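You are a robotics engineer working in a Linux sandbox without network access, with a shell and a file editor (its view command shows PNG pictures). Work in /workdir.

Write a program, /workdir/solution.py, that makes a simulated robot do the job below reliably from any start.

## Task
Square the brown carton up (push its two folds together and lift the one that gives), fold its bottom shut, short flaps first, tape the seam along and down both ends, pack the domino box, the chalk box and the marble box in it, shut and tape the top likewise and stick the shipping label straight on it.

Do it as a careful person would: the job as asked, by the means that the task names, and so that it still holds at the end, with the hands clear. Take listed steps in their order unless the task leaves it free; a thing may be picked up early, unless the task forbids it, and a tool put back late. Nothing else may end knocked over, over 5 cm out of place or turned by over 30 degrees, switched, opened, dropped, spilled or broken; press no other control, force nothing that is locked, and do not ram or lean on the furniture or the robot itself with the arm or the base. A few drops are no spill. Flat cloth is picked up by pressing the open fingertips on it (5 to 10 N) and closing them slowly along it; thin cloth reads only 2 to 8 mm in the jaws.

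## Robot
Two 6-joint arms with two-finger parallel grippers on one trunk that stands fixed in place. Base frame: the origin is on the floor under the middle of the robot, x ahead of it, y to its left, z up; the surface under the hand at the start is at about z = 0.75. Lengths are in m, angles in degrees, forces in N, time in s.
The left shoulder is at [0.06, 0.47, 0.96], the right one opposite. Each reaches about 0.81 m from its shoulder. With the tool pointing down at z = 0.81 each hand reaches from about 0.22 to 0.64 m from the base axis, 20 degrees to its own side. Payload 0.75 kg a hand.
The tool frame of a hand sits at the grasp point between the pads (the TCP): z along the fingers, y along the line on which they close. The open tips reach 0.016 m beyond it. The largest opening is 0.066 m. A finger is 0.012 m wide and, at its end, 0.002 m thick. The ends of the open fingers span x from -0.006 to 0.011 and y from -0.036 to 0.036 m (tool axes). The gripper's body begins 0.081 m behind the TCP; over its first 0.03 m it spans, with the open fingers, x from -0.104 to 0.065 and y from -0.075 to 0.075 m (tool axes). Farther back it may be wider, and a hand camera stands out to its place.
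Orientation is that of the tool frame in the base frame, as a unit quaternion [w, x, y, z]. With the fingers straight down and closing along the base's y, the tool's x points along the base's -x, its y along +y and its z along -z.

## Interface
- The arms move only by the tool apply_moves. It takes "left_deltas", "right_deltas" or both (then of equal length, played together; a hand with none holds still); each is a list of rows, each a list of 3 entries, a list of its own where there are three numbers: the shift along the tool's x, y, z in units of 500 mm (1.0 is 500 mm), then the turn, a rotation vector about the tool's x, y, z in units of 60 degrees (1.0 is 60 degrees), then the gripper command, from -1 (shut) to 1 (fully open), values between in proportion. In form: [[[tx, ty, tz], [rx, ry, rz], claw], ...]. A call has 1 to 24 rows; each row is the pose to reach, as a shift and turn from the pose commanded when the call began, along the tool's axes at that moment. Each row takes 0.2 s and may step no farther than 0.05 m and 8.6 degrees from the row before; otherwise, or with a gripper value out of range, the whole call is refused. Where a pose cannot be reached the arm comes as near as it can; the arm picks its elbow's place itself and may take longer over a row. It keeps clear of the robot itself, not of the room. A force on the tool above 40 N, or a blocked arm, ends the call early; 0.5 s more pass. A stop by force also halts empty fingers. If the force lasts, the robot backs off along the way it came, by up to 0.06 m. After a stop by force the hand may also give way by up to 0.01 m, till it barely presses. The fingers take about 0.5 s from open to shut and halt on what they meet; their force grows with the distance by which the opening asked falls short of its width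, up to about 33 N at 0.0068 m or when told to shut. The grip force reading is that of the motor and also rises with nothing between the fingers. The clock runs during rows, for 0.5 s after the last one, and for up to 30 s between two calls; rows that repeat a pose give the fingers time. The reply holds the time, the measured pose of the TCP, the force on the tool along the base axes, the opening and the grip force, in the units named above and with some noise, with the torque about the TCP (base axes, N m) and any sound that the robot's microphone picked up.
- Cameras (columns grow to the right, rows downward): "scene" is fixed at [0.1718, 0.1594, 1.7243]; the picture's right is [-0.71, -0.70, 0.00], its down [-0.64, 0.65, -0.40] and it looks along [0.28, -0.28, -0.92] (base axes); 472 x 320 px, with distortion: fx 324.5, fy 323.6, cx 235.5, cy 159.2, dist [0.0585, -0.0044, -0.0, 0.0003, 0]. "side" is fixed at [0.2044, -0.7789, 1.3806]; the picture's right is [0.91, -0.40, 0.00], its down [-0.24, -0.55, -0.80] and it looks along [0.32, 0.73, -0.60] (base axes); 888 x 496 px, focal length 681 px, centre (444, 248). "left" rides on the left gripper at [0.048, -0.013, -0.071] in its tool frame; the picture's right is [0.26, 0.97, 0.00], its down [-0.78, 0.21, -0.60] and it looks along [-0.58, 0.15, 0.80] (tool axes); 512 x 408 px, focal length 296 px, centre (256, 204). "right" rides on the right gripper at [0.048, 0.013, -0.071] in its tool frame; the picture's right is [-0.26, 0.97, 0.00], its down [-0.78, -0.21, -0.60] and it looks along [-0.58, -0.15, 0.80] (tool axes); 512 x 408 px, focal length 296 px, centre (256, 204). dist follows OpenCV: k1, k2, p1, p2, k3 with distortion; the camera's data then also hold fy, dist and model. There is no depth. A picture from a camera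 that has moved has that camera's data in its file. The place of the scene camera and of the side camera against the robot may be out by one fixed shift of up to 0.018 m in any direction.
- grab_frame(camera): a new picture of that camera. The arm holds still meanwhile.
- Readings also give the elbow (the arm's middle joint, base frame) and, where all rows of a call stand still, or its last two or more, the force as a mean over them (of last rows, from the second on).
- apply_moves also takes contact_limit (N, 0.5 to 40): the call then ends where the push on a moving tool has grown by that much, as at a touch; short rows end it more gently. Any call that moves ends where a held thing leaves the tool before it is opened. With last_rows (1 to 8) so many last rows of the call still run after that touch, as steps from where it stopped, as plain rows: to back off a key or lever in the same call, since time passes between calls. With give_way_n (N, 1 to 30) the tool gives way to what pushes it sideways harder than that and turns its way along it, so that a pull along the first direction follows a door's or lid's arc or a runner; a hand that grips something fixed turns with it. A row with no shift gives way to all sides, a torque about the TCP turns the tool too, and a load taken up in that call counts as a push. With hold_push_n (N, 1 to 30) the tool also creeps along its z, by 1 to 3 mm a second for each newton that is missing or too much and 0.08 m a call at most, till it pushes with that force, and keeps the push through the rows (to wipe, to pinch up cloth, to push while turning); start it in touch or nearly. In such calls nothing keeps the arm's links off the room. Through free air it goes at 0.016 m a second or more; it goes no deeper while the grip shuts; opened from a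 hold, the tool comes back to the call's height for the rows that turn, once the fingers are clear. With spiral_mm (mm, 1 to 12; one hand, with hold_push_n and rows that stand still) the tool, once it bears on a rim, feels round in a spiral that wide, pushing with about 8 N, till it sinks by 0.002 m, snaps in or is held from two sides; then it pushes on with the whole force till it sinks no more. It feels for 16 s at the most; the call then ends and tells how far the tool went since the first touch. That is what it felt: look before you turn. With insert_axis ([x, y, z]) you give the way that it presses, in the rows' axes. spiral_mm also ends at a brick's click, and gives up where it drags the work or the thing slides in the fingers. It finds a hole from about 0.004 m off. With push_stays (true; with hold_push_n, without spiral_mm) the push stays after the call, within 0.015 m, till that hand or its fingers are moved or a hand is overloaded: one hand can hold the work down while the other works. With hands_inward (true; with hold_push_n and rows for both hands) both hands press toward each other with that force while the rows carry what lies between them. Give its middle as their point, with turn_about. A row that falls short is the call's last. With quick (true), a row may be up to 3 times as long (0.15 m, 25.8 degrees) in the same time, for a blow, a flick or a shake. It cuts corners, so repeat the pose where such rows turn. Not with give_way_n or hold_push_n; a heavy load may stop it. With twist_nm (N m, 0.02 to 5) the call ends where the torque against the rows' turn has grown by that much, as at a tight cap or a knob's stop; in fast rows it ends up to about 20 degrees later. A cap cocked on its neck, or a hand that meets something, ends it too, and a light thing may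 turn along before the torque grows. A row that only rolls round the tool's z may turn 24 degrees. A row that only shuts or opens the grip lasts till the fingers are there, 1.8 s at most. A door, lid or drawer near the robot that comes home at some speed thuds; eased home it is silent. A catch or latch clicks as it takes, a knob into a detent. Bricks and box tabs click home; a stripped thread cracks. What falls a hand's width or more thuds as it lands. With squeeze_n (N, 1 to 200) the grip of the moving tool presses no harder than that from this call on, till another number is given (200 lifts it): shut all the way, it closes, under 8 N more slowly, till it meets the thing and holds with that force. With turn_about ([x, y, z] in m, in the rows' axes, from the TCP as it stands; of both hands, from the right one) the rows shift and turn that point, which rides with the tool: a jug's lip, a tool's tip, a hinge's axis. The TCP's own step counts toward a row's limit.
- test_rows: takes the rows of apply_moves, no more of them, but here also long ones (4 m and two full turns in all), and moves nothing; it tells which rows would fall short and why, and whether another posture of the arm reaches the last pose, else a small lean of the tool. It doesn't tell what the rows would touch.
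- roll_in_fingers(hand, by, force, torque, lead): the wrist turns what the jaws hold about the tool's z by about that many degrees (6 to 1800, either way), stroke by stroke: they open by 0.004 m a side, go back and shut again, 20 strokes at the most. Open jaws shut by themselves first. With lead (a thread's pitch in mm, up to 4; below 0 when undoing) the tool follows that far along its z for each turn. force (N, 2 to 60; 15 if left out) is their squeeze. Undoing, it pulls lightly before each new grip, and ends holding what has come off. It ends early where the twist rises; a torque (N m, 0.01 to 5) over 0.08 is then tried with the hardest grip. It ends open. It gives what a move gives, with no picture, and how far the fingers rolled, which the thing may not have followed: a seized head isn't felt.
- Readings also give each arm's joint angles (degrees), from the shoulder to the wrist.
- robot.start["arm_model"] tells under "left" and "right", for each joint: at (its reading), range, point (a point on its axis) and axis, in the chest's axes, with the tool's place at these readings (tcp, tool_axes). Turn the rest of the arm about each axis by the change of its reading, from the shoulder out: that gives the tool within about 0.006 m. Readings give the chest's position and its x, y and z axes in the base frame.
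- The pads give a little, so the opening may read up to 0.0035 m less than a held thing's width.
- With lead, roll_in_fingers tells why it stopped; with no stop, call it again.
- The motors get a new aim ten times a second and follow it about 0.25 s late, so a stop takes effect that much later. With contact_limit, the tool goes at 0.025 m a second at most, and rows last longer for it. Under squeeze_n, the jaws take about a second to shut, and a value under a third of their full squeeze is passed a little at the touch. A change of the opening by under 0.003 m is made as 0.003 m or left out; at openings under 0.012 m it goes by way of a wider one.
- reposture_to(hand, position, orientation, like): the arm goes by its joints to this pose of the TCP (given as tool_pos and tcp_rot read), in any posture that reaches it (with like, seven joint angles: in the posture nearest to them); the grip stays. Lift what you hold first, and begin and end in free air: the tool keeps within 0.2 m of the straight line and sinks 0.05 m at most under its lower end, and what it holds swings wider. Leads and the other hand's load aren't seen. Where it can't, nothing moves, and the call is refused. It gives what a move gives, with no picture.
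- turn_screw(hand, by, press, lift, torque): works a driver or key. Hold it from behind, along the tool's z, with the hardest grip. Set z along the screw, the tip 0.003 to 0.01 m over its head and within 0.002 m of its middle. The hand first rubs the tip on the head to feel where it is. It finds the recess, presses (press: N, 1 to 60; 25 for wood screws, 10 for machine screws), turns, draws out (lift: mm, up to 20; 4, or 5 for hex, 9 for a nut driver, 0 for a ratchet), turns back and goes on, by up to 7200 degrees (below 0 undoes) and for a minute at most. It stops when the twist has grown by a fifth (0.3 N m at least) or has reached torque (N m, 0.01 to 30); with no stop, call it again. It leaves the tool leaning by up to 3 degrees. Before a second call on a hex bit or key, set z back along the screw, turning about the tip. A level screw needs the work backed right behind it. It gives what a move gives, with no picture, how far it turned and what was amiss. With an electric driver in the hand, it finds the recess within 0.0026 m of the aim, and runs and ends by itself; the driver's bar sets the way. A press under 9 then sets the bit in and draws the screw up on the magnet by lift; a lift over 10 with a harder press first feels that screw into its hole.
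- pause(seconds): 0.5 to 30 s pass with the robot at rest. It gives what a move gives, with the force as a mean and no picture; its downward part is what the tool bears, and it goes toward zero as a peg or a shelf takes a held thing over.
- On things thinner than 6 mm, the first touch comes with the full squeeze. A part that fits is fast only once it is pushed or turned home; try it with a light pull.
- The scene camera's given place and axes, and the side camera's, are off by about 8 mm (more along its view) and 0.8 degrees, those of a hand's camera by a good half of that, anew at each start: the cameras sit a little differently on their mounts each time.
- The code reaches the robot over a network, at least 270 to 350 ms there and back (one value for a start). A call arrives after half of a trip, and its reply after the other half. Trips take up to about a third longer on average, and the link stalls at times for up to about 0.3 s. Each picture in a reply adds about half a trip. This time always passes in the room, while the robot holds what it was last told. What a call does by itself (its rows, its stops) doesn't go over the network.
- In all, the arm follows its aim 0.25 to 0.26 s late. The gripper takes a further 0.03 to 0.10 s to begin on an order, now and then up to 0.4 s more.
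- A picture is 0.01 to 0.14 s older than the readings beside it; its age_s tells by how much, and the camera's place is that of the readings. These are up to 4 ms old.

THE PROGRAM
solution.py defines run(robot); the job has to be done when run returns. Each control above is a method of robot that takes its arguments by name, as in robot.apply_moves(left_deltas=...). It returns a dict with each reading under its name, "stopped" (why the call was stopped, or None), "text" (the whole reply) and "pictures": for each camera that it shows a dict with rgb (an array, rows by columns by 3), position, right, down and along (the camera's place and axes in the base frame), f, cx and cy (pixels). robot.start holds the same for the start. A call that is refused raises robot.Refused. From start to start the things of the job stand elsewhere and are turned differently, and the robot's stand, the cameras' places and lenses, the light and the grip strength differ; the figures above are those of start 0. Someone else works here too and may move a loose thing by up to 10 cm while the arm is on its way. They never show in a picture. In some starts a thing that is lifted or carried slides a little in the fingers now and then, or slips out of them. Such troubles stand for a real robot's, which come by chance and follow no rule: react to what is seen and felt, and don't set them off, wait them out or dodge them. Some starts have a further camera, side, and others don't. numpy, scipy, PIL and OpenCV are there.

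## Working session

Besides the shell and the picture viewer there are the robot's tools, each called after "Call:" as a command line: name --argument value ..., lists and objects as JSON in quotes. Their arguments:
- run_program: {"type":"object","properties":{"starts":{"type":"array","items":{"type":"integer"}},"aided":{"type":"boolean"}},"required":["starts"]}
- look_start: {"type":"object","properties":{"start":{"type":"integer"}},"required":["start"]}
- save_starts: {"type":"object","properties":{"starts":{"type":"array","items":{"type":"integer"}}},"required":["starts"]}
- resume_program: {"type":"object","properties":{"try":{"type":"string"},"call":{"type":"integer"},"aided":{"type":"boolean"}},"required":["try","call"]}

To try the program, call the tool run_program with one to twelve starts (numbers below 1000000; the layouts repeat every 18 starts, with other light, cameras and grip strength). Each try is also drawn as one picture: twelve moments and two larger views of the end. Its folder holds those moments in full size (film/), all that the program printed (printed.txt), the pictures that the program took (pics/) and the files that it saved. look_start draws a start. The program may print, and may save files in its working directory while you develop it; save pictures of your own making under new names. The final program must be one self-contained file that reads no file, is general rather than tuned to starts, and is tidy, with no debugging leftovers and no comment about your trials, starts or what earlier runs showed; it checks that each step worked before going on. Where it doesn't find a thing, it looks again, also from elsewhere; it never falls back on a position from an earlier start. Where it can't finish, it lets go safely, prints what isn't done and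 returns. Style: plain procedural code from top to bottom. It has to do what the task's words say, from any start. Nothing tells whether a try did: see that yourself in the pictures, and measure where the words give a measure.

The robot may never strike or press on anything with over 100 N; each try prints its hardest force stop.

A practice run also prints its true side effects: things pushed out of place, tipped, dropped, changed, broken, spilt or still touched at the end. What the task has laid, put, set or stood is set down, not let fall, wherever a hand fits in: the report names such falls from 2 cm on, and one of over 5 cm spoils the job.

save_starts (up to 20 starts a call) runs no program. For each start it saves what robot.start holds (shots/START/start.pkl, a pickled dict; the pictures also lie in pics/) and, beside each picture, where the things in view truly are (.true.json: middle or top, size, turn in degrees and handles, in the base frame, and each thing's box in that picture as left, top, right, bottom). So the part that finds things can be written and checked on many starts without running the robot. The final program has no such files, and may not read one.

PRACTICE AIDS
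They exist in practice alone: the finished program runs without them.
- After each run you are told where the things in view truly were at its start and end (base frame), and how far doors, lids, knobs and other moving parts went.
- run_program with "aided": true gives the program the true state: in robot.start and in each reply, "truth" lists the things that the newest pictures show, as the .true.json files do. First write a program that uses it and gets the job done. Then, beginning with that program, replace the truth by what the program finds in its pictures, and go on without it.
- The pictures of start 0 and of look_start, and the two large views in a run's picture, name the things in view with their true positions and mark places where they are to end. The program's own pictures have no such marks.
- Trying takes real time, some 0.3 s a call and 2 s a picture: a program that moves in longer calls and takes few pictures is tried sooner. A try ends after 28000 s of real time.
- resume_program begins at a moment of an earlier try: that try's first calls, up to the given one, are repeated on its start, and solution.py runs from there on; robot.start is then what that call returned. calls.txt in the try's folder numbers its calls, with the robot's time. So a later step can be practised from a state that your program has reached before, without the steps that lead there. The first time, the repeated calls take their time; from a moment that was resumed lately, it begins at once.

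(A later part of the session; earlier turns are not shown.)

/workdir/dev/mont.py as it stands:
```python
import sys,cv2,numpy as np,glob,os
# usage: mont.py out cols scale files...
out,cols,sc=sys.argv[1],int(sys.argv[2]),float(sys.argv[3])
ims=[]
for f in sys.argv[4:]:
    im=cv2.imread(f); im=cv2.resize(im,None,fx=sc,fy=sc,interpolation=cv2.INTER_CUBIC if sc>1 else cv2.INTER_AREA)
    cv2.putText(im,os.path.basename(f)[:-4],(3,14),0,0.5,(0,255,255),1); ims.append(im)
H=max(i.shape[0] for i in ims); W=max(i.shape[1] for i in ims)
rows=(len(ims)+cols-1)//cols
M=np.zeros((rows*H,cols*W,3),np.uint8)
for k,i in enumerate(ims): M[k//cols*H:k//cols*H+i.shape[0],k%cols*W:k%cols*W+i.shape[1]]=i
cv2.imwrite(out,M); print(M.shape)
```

View /workdir/start0/pics/000_side.png

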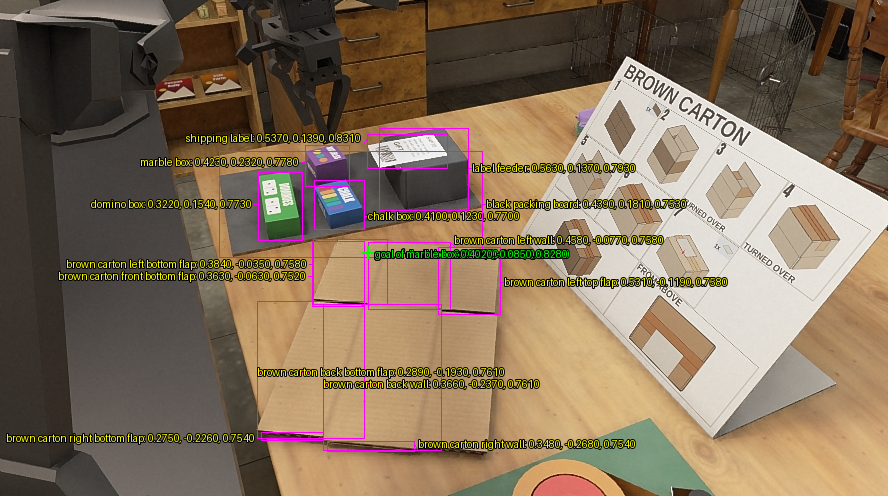

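View /workdir/runs/030_start1/film.png

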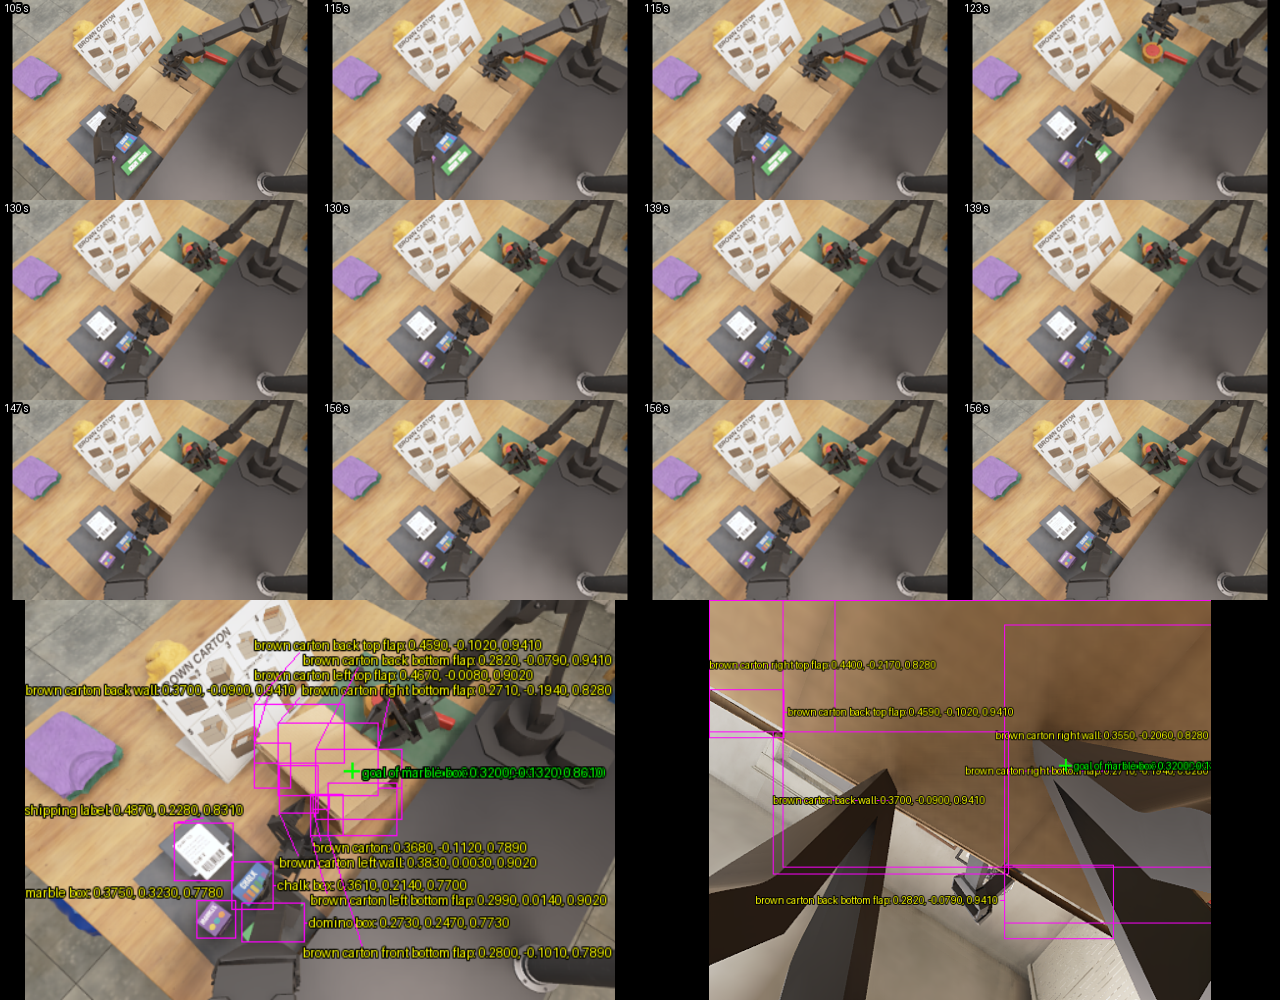

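```bash
cd /workdir; cat runs/030_start1/printed.txt | cut -c1-260; cat dev/e8.py; ls runs/027_start1 runs/027_start1/pics | head -60
```

```text
start [array([342.5,  27.8, 872.2]), array([ 340.5, -231.1,  876.5])] [[-4.3, 13.6, 2.4], [-4.5, -11.6, 4.4]] [367.5 -98.3 828.6] [0.03 1.   0.  ] [ 1.   -0.03  0.  ] 91.1
squeeze [array([343.3,  28. , 872.2]), array([ 340.7, -231. ,  876.6])] [[-3.4, 13.1, 3.0], [-2.9, -11.6, 3.3]] [367.5 -98.4 828.6] [0.03 1.   0.  ] [ 1.   -0.03  0.  ] 91.2
up [array([344.8,  27.7, 878.7]), array([ 340.1, -231. ,  880.1])] [[0.7, 10.0, -5.1], [0.1, -10.5, -5.5]] [367.2 -98.5 828.6] [0.02 1.   0.  ] [ 1.   -0.02  0.  ] 91.2
up [array([345.6,  27.7, 884.7]), array([ 341.1, -231.4,  885. ])] [[3.4, 7.5, -5.9], [0.5, -10.0, -6.9]] [366.9 -98.7 828.6] [0.02 1.   0.  ] [ 1.   -0.02 -0.  ] 91.2
up [array([345.4,  27.5, 888.7]), array([ 341.2, -231.4,  890.4])] [[1.4, 8.1, -6.4], [2.0, -10.8, -6.6]] [367.  -98.8 828.6] [0.02 1.   0.  ] [ 1.   -0.02 -0.  ] 91.2
down [array([345.1,  28.1, 873.1]), array([ 341.9, -231. ,  877.7])] [[-1.3, 11.3, 2.8], [-2.9, -9.5, 4.1]] [367.2 -98.3 828.6] [0.03 1.   0.  ] [ 1.   -0.03 -0.  ] 91.4
squeeze [array([346.6,  29. , 868. ]), array([ 342.7, -229.8,  877.3])] [[-4.8, 21.4, 3.4], [-6.0, -18.3, 7.8]] [368.5 -97.4 828.6] [0.03 1.   0.  ] [ 1.   -0.03  0.  ] 91.8
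up [array([348.2,  28.3, 873.7]), array([ 343.1, -230. ,  878.6])] [[0.1, 16.3, -6.2], [-0.9, -14.7, -4.7]] [368.5 -98.3 828.6] [0.03 1.   0.  ] [ 1.   -0.03  0.  ] 91.9
up [array([349.1,  28.6, 879.1]), array([ 343.5, -230.1,  883.7])] [[1.3, 14.7, -6.8], [1.9, -15.8, -5.8]] [368.6 -98.3 828.6] [0.03 1.   0.  ] [ 1.   -0.03  0.  ] 91.9
up [array([349.1,  28.4, 884.3]), array([ 343.3, -230.1,  889.3])] [[1.4, 14.7, -6.8], [2.8, -16.0, -5.7]] [369.2 -98.6 828.8] [0.04 1.   0.  ] [ 1.   -0.04  0.  ] 91.9
down [array([349.2,  28.9, 871.3]), array([ 343.1, -229.8,  876.3])] [[-1.5, 17.2, 3.2], [-4.2, -15.8, 5.2]] [369.7 -98.4 828.6] [0.04 1.   0.  ] [ 1.   -0.04  0.  ] 92.3
squeeze [array([341.5,  17.9, 872.4]), array([ 338.5, -220.9,  877. ])] [[-1.9, 6.3, 1.0], [-4.0, -4.2, 4.7]] [367.8 -99.9 865.5] [0.09 0.94 0.34] [ 1.  -0.1  0. ] 115.7
up [array([342. ,  16.4, 884. ]), array([ 338.6, -219.5,  881.6])] [[1.7, 1.1, -4.7], [0.6, -3.1, -6.2]] [ 368.4 -100.9  868.4] [0.1  0.92 0.37] [ 0.99 -0.11  0.  ] 117.9
up [array([340.3,  14.8, 888.3]), array([ 339.1, -219.5,  886.2])] [[1.2, 0.4, -5.4], [0.8, -0.6, -6.2]] [ 367.8 -101.5  871.1] [0.09 0.92 0.39] [ 0.99 -0.1   0.  ] 118.7
up [array([340. ,  14.5, 893.4]), array([ 338.8, -218.7,  892.2])] [[1.5, -1.3, -6.3], [3.0, -0.9, -6.7]] [ 368.5 -101.5  873.3] [0.09 0.91 0.41] [ 1.   -0.09 -0.01] 119.2
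down [array([343.7,  16.9, 877.5]), array([ 338.5, -218.9,  879.4])] [[-1.0, 7.0, 4.4], [-4.2, -4.7, 4.0]] [ 369.  -101.2  864.9] [0.12 0.93 0.34] [ 0.99 -0.13 -0.  ] 118.7
def gun():
    g=DBG['now'].get('red tape gun')
    if not g: print('   no gun'); return
    p,R=pose('right'); c=R.T@(g['centre']-p); hd=R.T@(g['handles'][0]-p); d=c-hd
    print('    gun',g['centre'],g['tilt'],'in tool',np.round(c*1000),np.round(hd*1000),'pivot %.0f inplane %.0f'%(np.degrees(np.arctan2(d[2],-d[0])),np.degrees(np.arcsin(d[1]/norm(d)))-10.3),'grip',S['read']['right_grasp_force'],[n for n in DBG['now'] if 'tape' in n and 'gun' not in n])
GA=-0.048
ROLLER=A(-(0.1415-GA),-0.0335,-0.004)
def gunR(n,t):
    a=-Z*cosd(n)+t*sind(n); b=-Z*sind(n)-t*cosd(n); return np.column_stack([-a,b,np.cross(-a,b)])
def tq(): print('    torque',S['read']['right_torque'])
def run(robot):
    resume(robot,'011_start7','over')
    R=gunR(-35,-X); Q=A(0.55,-0.22,0.761+0.012); tq()
    move(right=placed(Q-Z*0.018,R,ROLLER),step=0.01,hold=5); show('press','r'); gun(); tq()
    shift('right',-X*0.04,step=0.005); show('pull','r'); gun(); tq()
    shift('right',-X*0.05,step=0.01); show('pull','r'); gun(); tq()
    shift('right',Z*0.05,step=0.01); show('lift','r'); gun(); tq(); picture('left'); call('grab_frame',camera='scene'); carton()
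    R=gunR(-5,-X); Q=A(0.52,-0.17,0.761+0.012)
    move(right=placed(Q+Z*0.03,R,ROLLER)); show('over','r'); tq()
    move(right=placed(Q-Z*0.008,R,ROLLER),step=0.01,hold=5); show('press','r'); gun(); tq()
    shift('right',-X*0.09,step=0.01); show('pull','r'); gun(); tq()
    shift('right',Z*0.04,step=0.01); show('lift','r'); gun(); tq(); picture('left'); call('grab_frame',camera='scene'); carton()
runs/027_start1:
calls.txt
film
film.png
pics
printed.txt
solution.py
state_square.pkl
state_stand.pkl

runs/027_start1/pics:
089_side.json
089_side.png
094_side.json
094_side.png
104_side.json
104_side.png
```

```bash
cd /workdir; python - <<'E'
import json
t=json.load(open('shots/1/pics/000_scene.true.json'))
for k in (t if isinstance(t,list) else t.items()): print(k)
E
cat runs/027_start1/printed.txt | cut -c1-220 | tail -20
```

```text
('time_s', 0.0)
('things', [{'name': 'domino box', 'centre': [0.273, 0.247, 0.773], 'size': [0.14, 0.05, 0.034], 'yaw': -98.0, 'tilt': 0, 'foot_top_z': [0.756, 0.79], 'box': [173, 231, 223, 281]}, {'name': 'brown carton inside', 'top': [0.317, -0.008, 0.828], 'size': [0.208, 0.138], 'yaw': -90.0}, {'name': 'chalk box', 'centre': [0.361, 0.214, 0.77], 'size': [0.09, 0.054, 0.028], 'yaw': -91.0, 'tilt': 0, 'foot_top_z': [0.756, 0.784], 'box': [165, 209, 200, 247]}, {'name': 'marble box', 'centre': [0.375, 0.323, 0.778], 'size': [0.055, 0.055, 0.045], 'yaw': -87.0, 'tilt': 0, 'foot_top_z': [0.756, 0.801], 'box': [137, 240, 168, 270]}, {'name': 'shipping label', 'centre': [0.487, 0.228, 0.831], 'size': [0.076, 0.114, 0.0], 'yaw': -95.0, 'tilt': 0, 'foot_top_z': [0.83, 0.832], 'box': [119, 178, 166, 224]}, {'name': 'brown carton left wall', 'centre': [0.362, 0.027, 0.758], 'moves': 'turns', 'axis': [-1.0, -0.01, 0.0], 'pivot': [0.362, -0.048, 0.759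], 'now': 2.0, 'shut_open': [90.0, 0.0], 'box': [195, 154, 249, 208]}, {'name': 'brown carton front bottom flap', 'centre': [0.273, -0.009, 0.752], 'handles': [[0.243, 0.027, 0.752]], 'moves': 'turns', 'axis': [-0.01, 1.0, 0.0], 'pivot': [0.311, -0.008, 0.752], 'now': 0.0, 'shut_open': [90.0, 0.0], 'box': [221, 171, 280, 223]}, {'name': 'brown carton left bottom flap', 'centre': [0.277, 0.027, 0.758], 'handles': [[0.247, 0.002, 0.759]], 'moves': 'turns', 'axis': [0.01, -1.0, 0.03], 'pivot': [0.315, 0.027, 0.758], 'now': 0.0, 'shut_open': [90.0, 0.0], 'box': [220, 171, 268, 222]}, {'name': 'brown carton back wall', 'centre': [0.363, -0.158, 0.761], 'moves': 'turns', 'axis': [-1.0, -0.01, 0.0], 'pivot': [0.363, -0.268, 0.759], 'now': 178.0, 'shut_open': [90.0, 0.0], 'box': [224, 110, 288, 171]}, {'name': 'brown carton front top flap', 'centre': [0.451, -0.008, 0.752], 'handles': [[0.481, -0.007, 0.752]], 'moves': 'turns', 'axis': [0.01, -1.0, 0.0], 'pivot': [0.413, -0.008, 0.752], 'now': 0.0, 'shut_open': [90.0, 0.0], 'box': [177, 141, 224, 188]}, {'name': 'brown carton left top flap', 'centre': [0.447, 0.028, 0.758], 'handles': [[0.477, 0.028, 0.758]], 'moves': 'turns', 'axis': [-0.01, 1.0, -0.03], 'pivot': [0.409, 0.027, 0.758], 'now': 0.0, 'shut_open': [90.0, 0.0], 'box': [178, 142, 224, 190]}, {'name': 'brown carton back bottom flap', 'centre': [0.274, -0.158, 0.761], 'handles': [[0.244, -0.194, 0.761]], 'moves': 'turns', 'axis': [0.01, -1.0, 0.0], 'pivot': [0.312, -0.158, 0.761], 'now': 0.0, 'shut_open': [90.0, 0.0], 'box': [251, 122, 307, 184]}, {'name': 'brown carton back top flap', 'centre': [0.452, -0.157, 0.761], 'handles': [[0.481, -0.157, 0.761]], 'moves': 'turns', 'axis': [-0.01, 1.0, 0.0], 'pivot': [0.413, -0.158, 0.761], 'now': 0.0, 'shut_open': [90.0, 0.0],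 'box': [207, 125, 236, 153]}, {'name': 'black packing board', 'centre': [0.391, 0.272, 0.753], 'size': [0.24, 0.4, 0.006], 'yaw': -95.0, 'tilt': 0, 'foot_top_z': [0.75, 0.756], 'box': [85, 167, 241, 322]}, {'name': 'brown carton right wall', 'centre': [0.363, -0.193, 0.754], 'moves': 'turns', 'axis': [-1.0, -0.01, 0.0], 'pivot': [0.363, -0.118, 0.753], 'now': 2.0, 'shut_open': [90.0, 0.0]}, {'name': 'brown carton right bottom flap', 'centre': [0.278, -0.194, 0.754], 'handles': [[0.248, -0.17, 0.754]], 'moves': 'turns', 'axis': [-0.01, 1.0, -0.03], 'pivot': [0.316, -0.193, 0.754], 'now': -0.0, 'shut_open': [90.0, 0.0]}])
    carton  mid [ 366 -102  829] u [0.01 1.   0.  ] v [ 1.   -0.01  0.  ] th 91.5 babo=0 bat=0 lbo=-0 lt=0 rbo=0 rt=-0
MARK square call 71
    q  [[55, 6, 121, 7, -3, -59], [28, -16, 144, -47, -12, 5]]
75 squeeze l [344  25 880] err [ 8.1 11.8 -0.5] [1.2 4.7 3.2] F [-2.6, 7.3, 1.3] gap 0.05 
75 squeeze r [ 392 -200  930] err [57.9 17.  50. ] [ 13.9  10.4 -24.3] F [-6.9, -2.5, 12.3] gap 0.0494 
    carton  mid [372 -93 860] u [0.01 0.96 0.27] v [ 1.    0.02 -0.08] th 119.8 babo=0 bat=0 fbo=0 ft=4 lbo=-0 lt=0 rbo=0 rt=-0
76 turned l [352  22 945] err [-85.8   9.4  25.8] [  3.4 -83.1   1.5] F [-0.7, -1.2, -2.1] gap 0.05 
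76 turned r [ 410 -227  975] err [-28.1 -10.6  53.5] [ -9.4 -71.1 -28.5] F [0.9, -0.2, -3.4] gap 0.0498 
    carton  mid [ 376 -139  829] u [-0.05  1.   -0.  ] v [1.   0.05 0.  ] th 91.5 babo=0 bat=0 ft=1 lbo=-0 lt=0 rbo=-0 rt=-0
    q  [[58, 14, 113, 52, -2, -99], [30, -7, 135, -60, -11, 23]]
77 down l [373  23 961] err [-64.5  10.3  58.7] [  2.8 -83.8   2.7] F [-4.7, 3.5, 1.4] gap 0.05 
77 down r [ 425 -237  978] err [-12.5 -20.1  73.7] [ -8.4 -72.  -29.3] F [-5.0, -2.9, 0.8] gap 0.0498 
    carton  mid [ 376 -139  829] u [-0.05  1.   -0.  ] v [ 1.    0.05 -0.  ] th 91.5 babo=0 bat=0 ft=1 lbo=-0 lt=0 rbo=-0 rt=-0
    carton  mid [ 376 -139  829] u [-0.05  1.   -0.  ] v [ 1.    0.05 -0.  ] th 91.5 babo=0 bat=0 ft=1 lbo=-0 lt=0 rbo=-0 rt=-0
MARK stand call 79
```

```bash
cd /workdir; ls v | head -80; ls runs/010_start7 runs/011_start7 runs/012_start7 runs/012_start7/pics runs/011_start7/pics runs/010_start7/pics; cat runs/012_start7/printed.txt | cut -c1-200
```

```text
a.png
all_scene_0.png
all_scene_9.png
all_side_0.png
all_side_12.png
all_side_6.png
m.png
s0_left.png
s0_right.png
s0_scene.png
s0_side.png
sheet.png
runs/010_start7:
calls.txt
film
film.png
pics
printed.txt
shot_047.pkl
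solution.py
state_grip.pkl
state_up.pkl

runs/010_start7/pics:
048_right.json
048_right.png
060_right.json
060_right.png

runs/011_start7:
calls.txt
film
film.png
pics
printed.txt
shot_051.pkl
shot_053.pkl
shot_055.pkl
shot_057.pkl
shot_058.pkl
solution.py
state_over.pkl
state_press.pkl
state_pulled.pkl

runs/011_start7/pics:
062_right.json
062_right.png
067_left.json
067_left.png
069_left.json
069_left.png
071_left.json
071_left.png
074_left.json
074_left.png
075_right.json
075_right.png
076_side.json
076_side.png

runs/012_start7:
calls.txt
film
film.png
pics
printed.txt
shot_056.pkl
shot_062.pkl
solution.py

runs/012_start7/pics:
068_left.json
068_left.png
074_left.json
074_left.png
075_scene.json
075_scene.png
081_left.json
081_left.png
082_scene.json
082_scene.png
    torque [0.07, 0.22, 0.21]
52 press r [ 469 -215  936] err [0.1 1.  6.5] [ 0.5 -2.5  0.3] F [-5.7, -1.1, 7.0] gap 0.0229 
    gun [0.513, -0.22, 0.911] 90 in tool [-47.  20.  -6.] [45. -7. -5.] pivot -1 inplane 6 grip 23.1 []
    torque [-0.18, -0.53, -0.09]
53 pull r [ 432 -216  936] err [ 3.2 -0.3  6.5] [ 0.5 -2.6 -0.1] F [7.8, 0.4, -3.0] gap 0.0229 
    gun [0.477, -0.221, 0.911] 90 in tool [-47.  21.  -5.] [44. -6. -4.] pivot -0 inplane 6 grip 22.4 []
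    torque [-0.06, -0.43, 0.02]
54 pull r [ 383 -216  936] err [ 4.3 -0.   6.1] [ 0.4 -2.9 -0.1] F [6.5, -0.4, -2.0] gap 0.0229 
    gun [0.428, -0.221, 0.911] 90 in tool [-47.  20.  -5.] [44. -7. -4.] pivot -1 inplane 7 grip 23.0 []
    torque [-0.17, -0.48, -0.03]
55 lift r [ 378 -216  974] err [-0.6 -0.  -5.2] [-0.8  1.4  0.2] F [3.3, 0.0, -8.7] gap 0.0218 
    gun [0.418, -0.221, 0.94] 89 in tool [-51.  14.  -5.] [43. -3. -3.] pivot -1 inplane 0 grip 23.1 []
    torque [0.12, 0.23, -0.04]
    carton  ([0.473, -0.08, 0.752], -90.0, 0) babofl=0 batofl=0 bawa=178 frbofl=0 frtofl=0 lebofl=0 letofl=0 lewa=2 riwa=2
58 over r [ 535 -166  986] err [-1.7 -0.2 -8.9] [-1.   0.9  0.2] F [-10.7, -2.0, -3.2] gap 0.0218 
    torque [0.22, 0.1, 0.16]
59 press r [ 538 -165  970] err [ 1.5  0.5 13.5] [ 1.1  0.1 -0.3] F [-1.5, -0.8, 9.8] gap 0.0218 
    gun [0.557, -0.172, 0.92] 90 in tool [-51.  14.  -7.] [41. -2. -5.] pivot -2 inplane -0 grip 22.9 []
    torque [-0.19, 0.29, -0.07]
60 pull r [ 450 -166  970] err [ 3.3 -0.1 13.7] [ 1.3 -1.4 -0.3] F [7.4, 2.5, 0.8] gap 0.0218 
    gun [0.47, -0.172, 0.921] 90 in tool [-51.  14.  -7.] [42. -2. -4.] pivot -2 inplane -0 grip 22.8 []
    torque [-0.01, 0.07, -0.11]
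61 lift r [ 446 -166  989] err [-1.2  0.1 -8.2] [-0.7  1.1  0.2] F [1.4, -0.4, -9.8] gap 0.0218 
    gun [0.464, -0.173, 0.938] 88 in tool [-52.  15.  -7.] [42. -2. -4.] pivot -2 inplane -0 grip 23.2 []
    torque [0.2, 0.06, 0.1]
    carton  ([0.473, -0.08, 0.752], -90.0, 0) babofl=0 batofl=0 bawa=178 frbofl=-0 frtofl=0 lebofl=0 letofl=0 lewa=2 riwa=2
```

```bash
cd /workdir; python dev/mont.py v/m.png 3 0.9 runs/010_start7/pics/048_right.png runs/011_start7/pics/067_left.png runs/011_start7/pics/069_left.png runs/011_start7/pics/074_left.png runs/012_start7/pics/068_left.png runs/012_start7/pics/081_left.png
```

```text
(734, 1383, 3)
```

View /workdir/v/m.png

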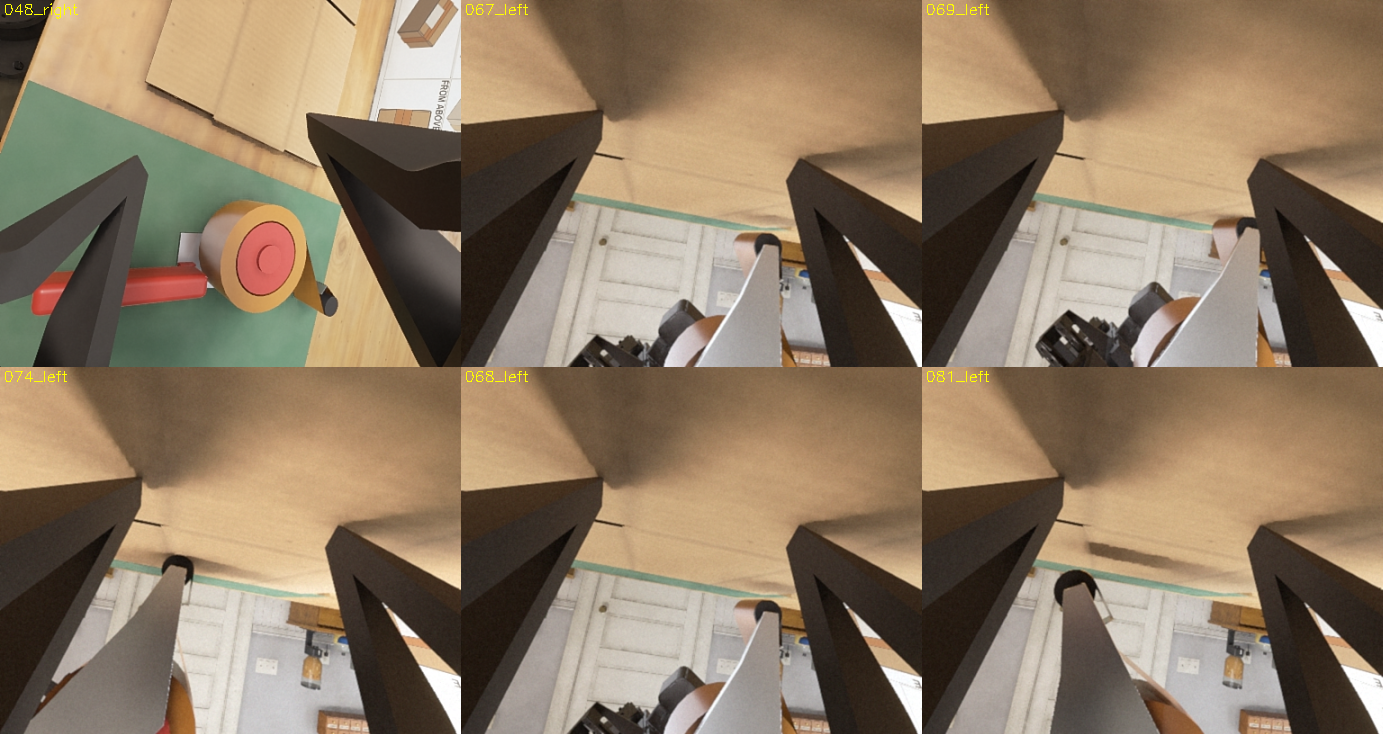

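View /workdir/v/sheet.png

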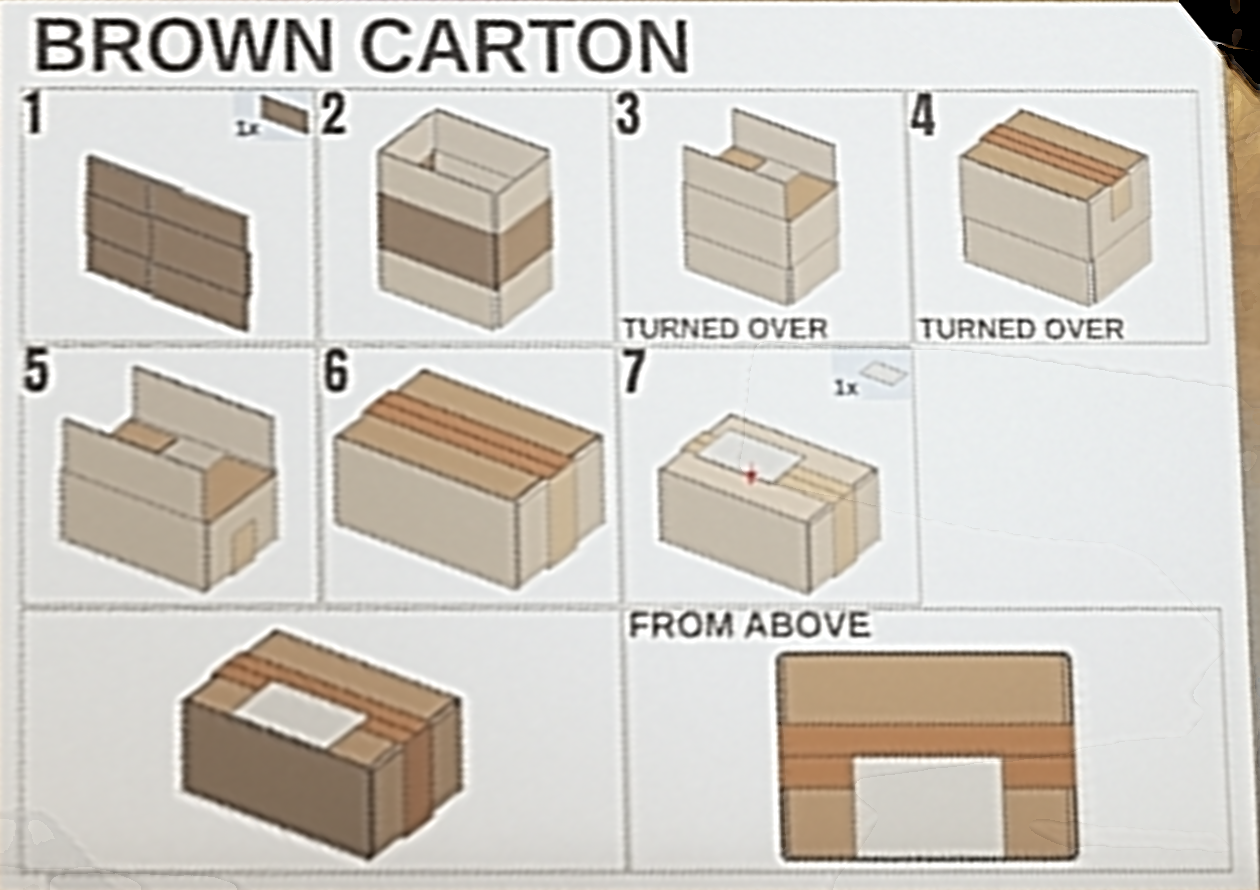

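```bash
cd /workdir; cat > dev/lay.py <<'E'
import json,glob,numpy as np
def layout(k):
    T={}
    for f in sorted(glob.glob(f'/workdir/shots/{k}/pics/*.true.json')):
        for t in json.load(open(f))['things']: T.setdefault(t['name'],t)
    return T
if __name__=='__main__':
    names=set()
    for k in range(18):
        T=layout(k); names|=set(T); s=f'{k:2d}'
        for n in ['brown carton front bottom flap','black packing board','green side board','red tape gun','label feeder','domino box','chalk box','marble box']:
            t=T.get(n)
            s+=' | '+(('%4d %4d %4d'%(t['centre'][0]*1000,t['centre'][1]*1000,t.get('yaw',T.get('brown carton inside',{}).get('yaw',0)))) if t else ' '*14)
        print(s)
    print(names)
    for n in ['green side board','red tape gun','label feeder']: print([layout(k).get(n) for k in range(18) if n in layout(k)][0])
E
python dev/lay.py
```

```text
 0 |  363  -63 -120 |  439  181  -94 |                |                |  563  137  -94 |  322  154  -97 |  410  123  -90 |  423  232  -86
 1 |  273   -9  -90 |  391  272  -95 |                |                |                |  273  247  -98 |  361  214  -91 |  375  323  -87
 2 |  354 -106 -105 |  433  160  -91 |                |                |  558  123  -91 |  317  127  -94 |  407  101  -87 |  414  210  -83
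 3 |  341  -46  -98 |  503  224  -83 |                |                |  632  204  -83 |  393  176  -86 |  485  162  -79 |  477  272  -75
 4 |  384  -92 -122 |  512  179  -83 |                |                |  641  160  -83 |  402  130  -86 |  494  117  -79 |  486  226  -75
 5 |  417 -215  -60 |  542  117  -84 |                |                |                |  432   70  -87 |  524   55  -80 |  517  164  -76
 6 |  349  -71  -86 |  481  305  106 |                |                |  350  305  106 |  583  370  103 |  489  370  110 |  514  262  114
 7 |  381  -75  -90 |  464  190  -90 |                |                |  590  155  -90 |  349  155  -93 |  439  130  -86 |  444  240  -82
 8 |  401  -15 -107 |  485  281  -89 |                |                |                |  370  245  -92 |  460  221  -85 |  464  331  -81
 9 |  330  -86 -106 |  364  190  -90 |                |                |  490  155  -90 |  249  155  -93 |  339  130  -86 |  344  240  -82
10 |  364  -53 -108 |  479  222  -84 |                |                |  607  200  -84 |  368  176  -87 |  460  160  -80 |  454  270  -76
11 |  324 -155  -81 |  490  121  -90 |                |                |  616   86  -90 |  375   87  -93 |  465   61  -86 |  471  171  -82
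12 |  336  -95  -88 |  484  184  -82 |                |                |                |  375  133  -85 |  468  121  -78 |  457  231  -74
13 |  315 -168  -75 |  431  118  -89 |                |                |  558   86  -89 |  317   80  -92 |  407   57  -85 |  409  168  -81
14 |  272 -148  -84 |                |                |                |                |  324  128  -87 |  416  112  -80 |  410  222  -76
15 |  322    0 -105 |  415  254  -90 |                |                |                |  300  219  -93 |  390  194  -86 |  395  304  -82
16 |  260  -86  -94 |  454  198  -90 |                |                |  580  164  -90 |  339  163  -93 |  429  138  -86 |  434  248  -82
17 |  248 -208  -83 |  366  110  -86 |                |                |  494   83  -86 |  254   68  -89 |  345   48  -82 |  343  159  -78
{'marble box', 'brown carton', 'brown carton left bottom flap', 'label feeder', 'brown carton left top flap', 'brown carton right bottom flap', 'brown carton right top flap', 'brown carton back wall', 'chalk box', 'brown carton back top flap', 'shipping label', 'brown carton back bottom flap', 'black packing board', 'brown carton front top flap', 'brown carton left wall', 'brown carton right wall', 'brown carton inside', 'domino box', 'brown carton front bottom flap'}Traceback (most recent call last):
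  File "/workdir/dev/lay.py", line 16, in <module>
    for n in ['green side board','red tape gun','label feeder']: print([layout(k).get(n) for k in range(18) if n in layout(k)][0])
                                                                       ~~~~~~~~~~~~~~~~~~~~~~~~~~~~~~~~~~~~~~~~~~~~~~~~~~~~~~~^^^
IndexError: list index out of range
```

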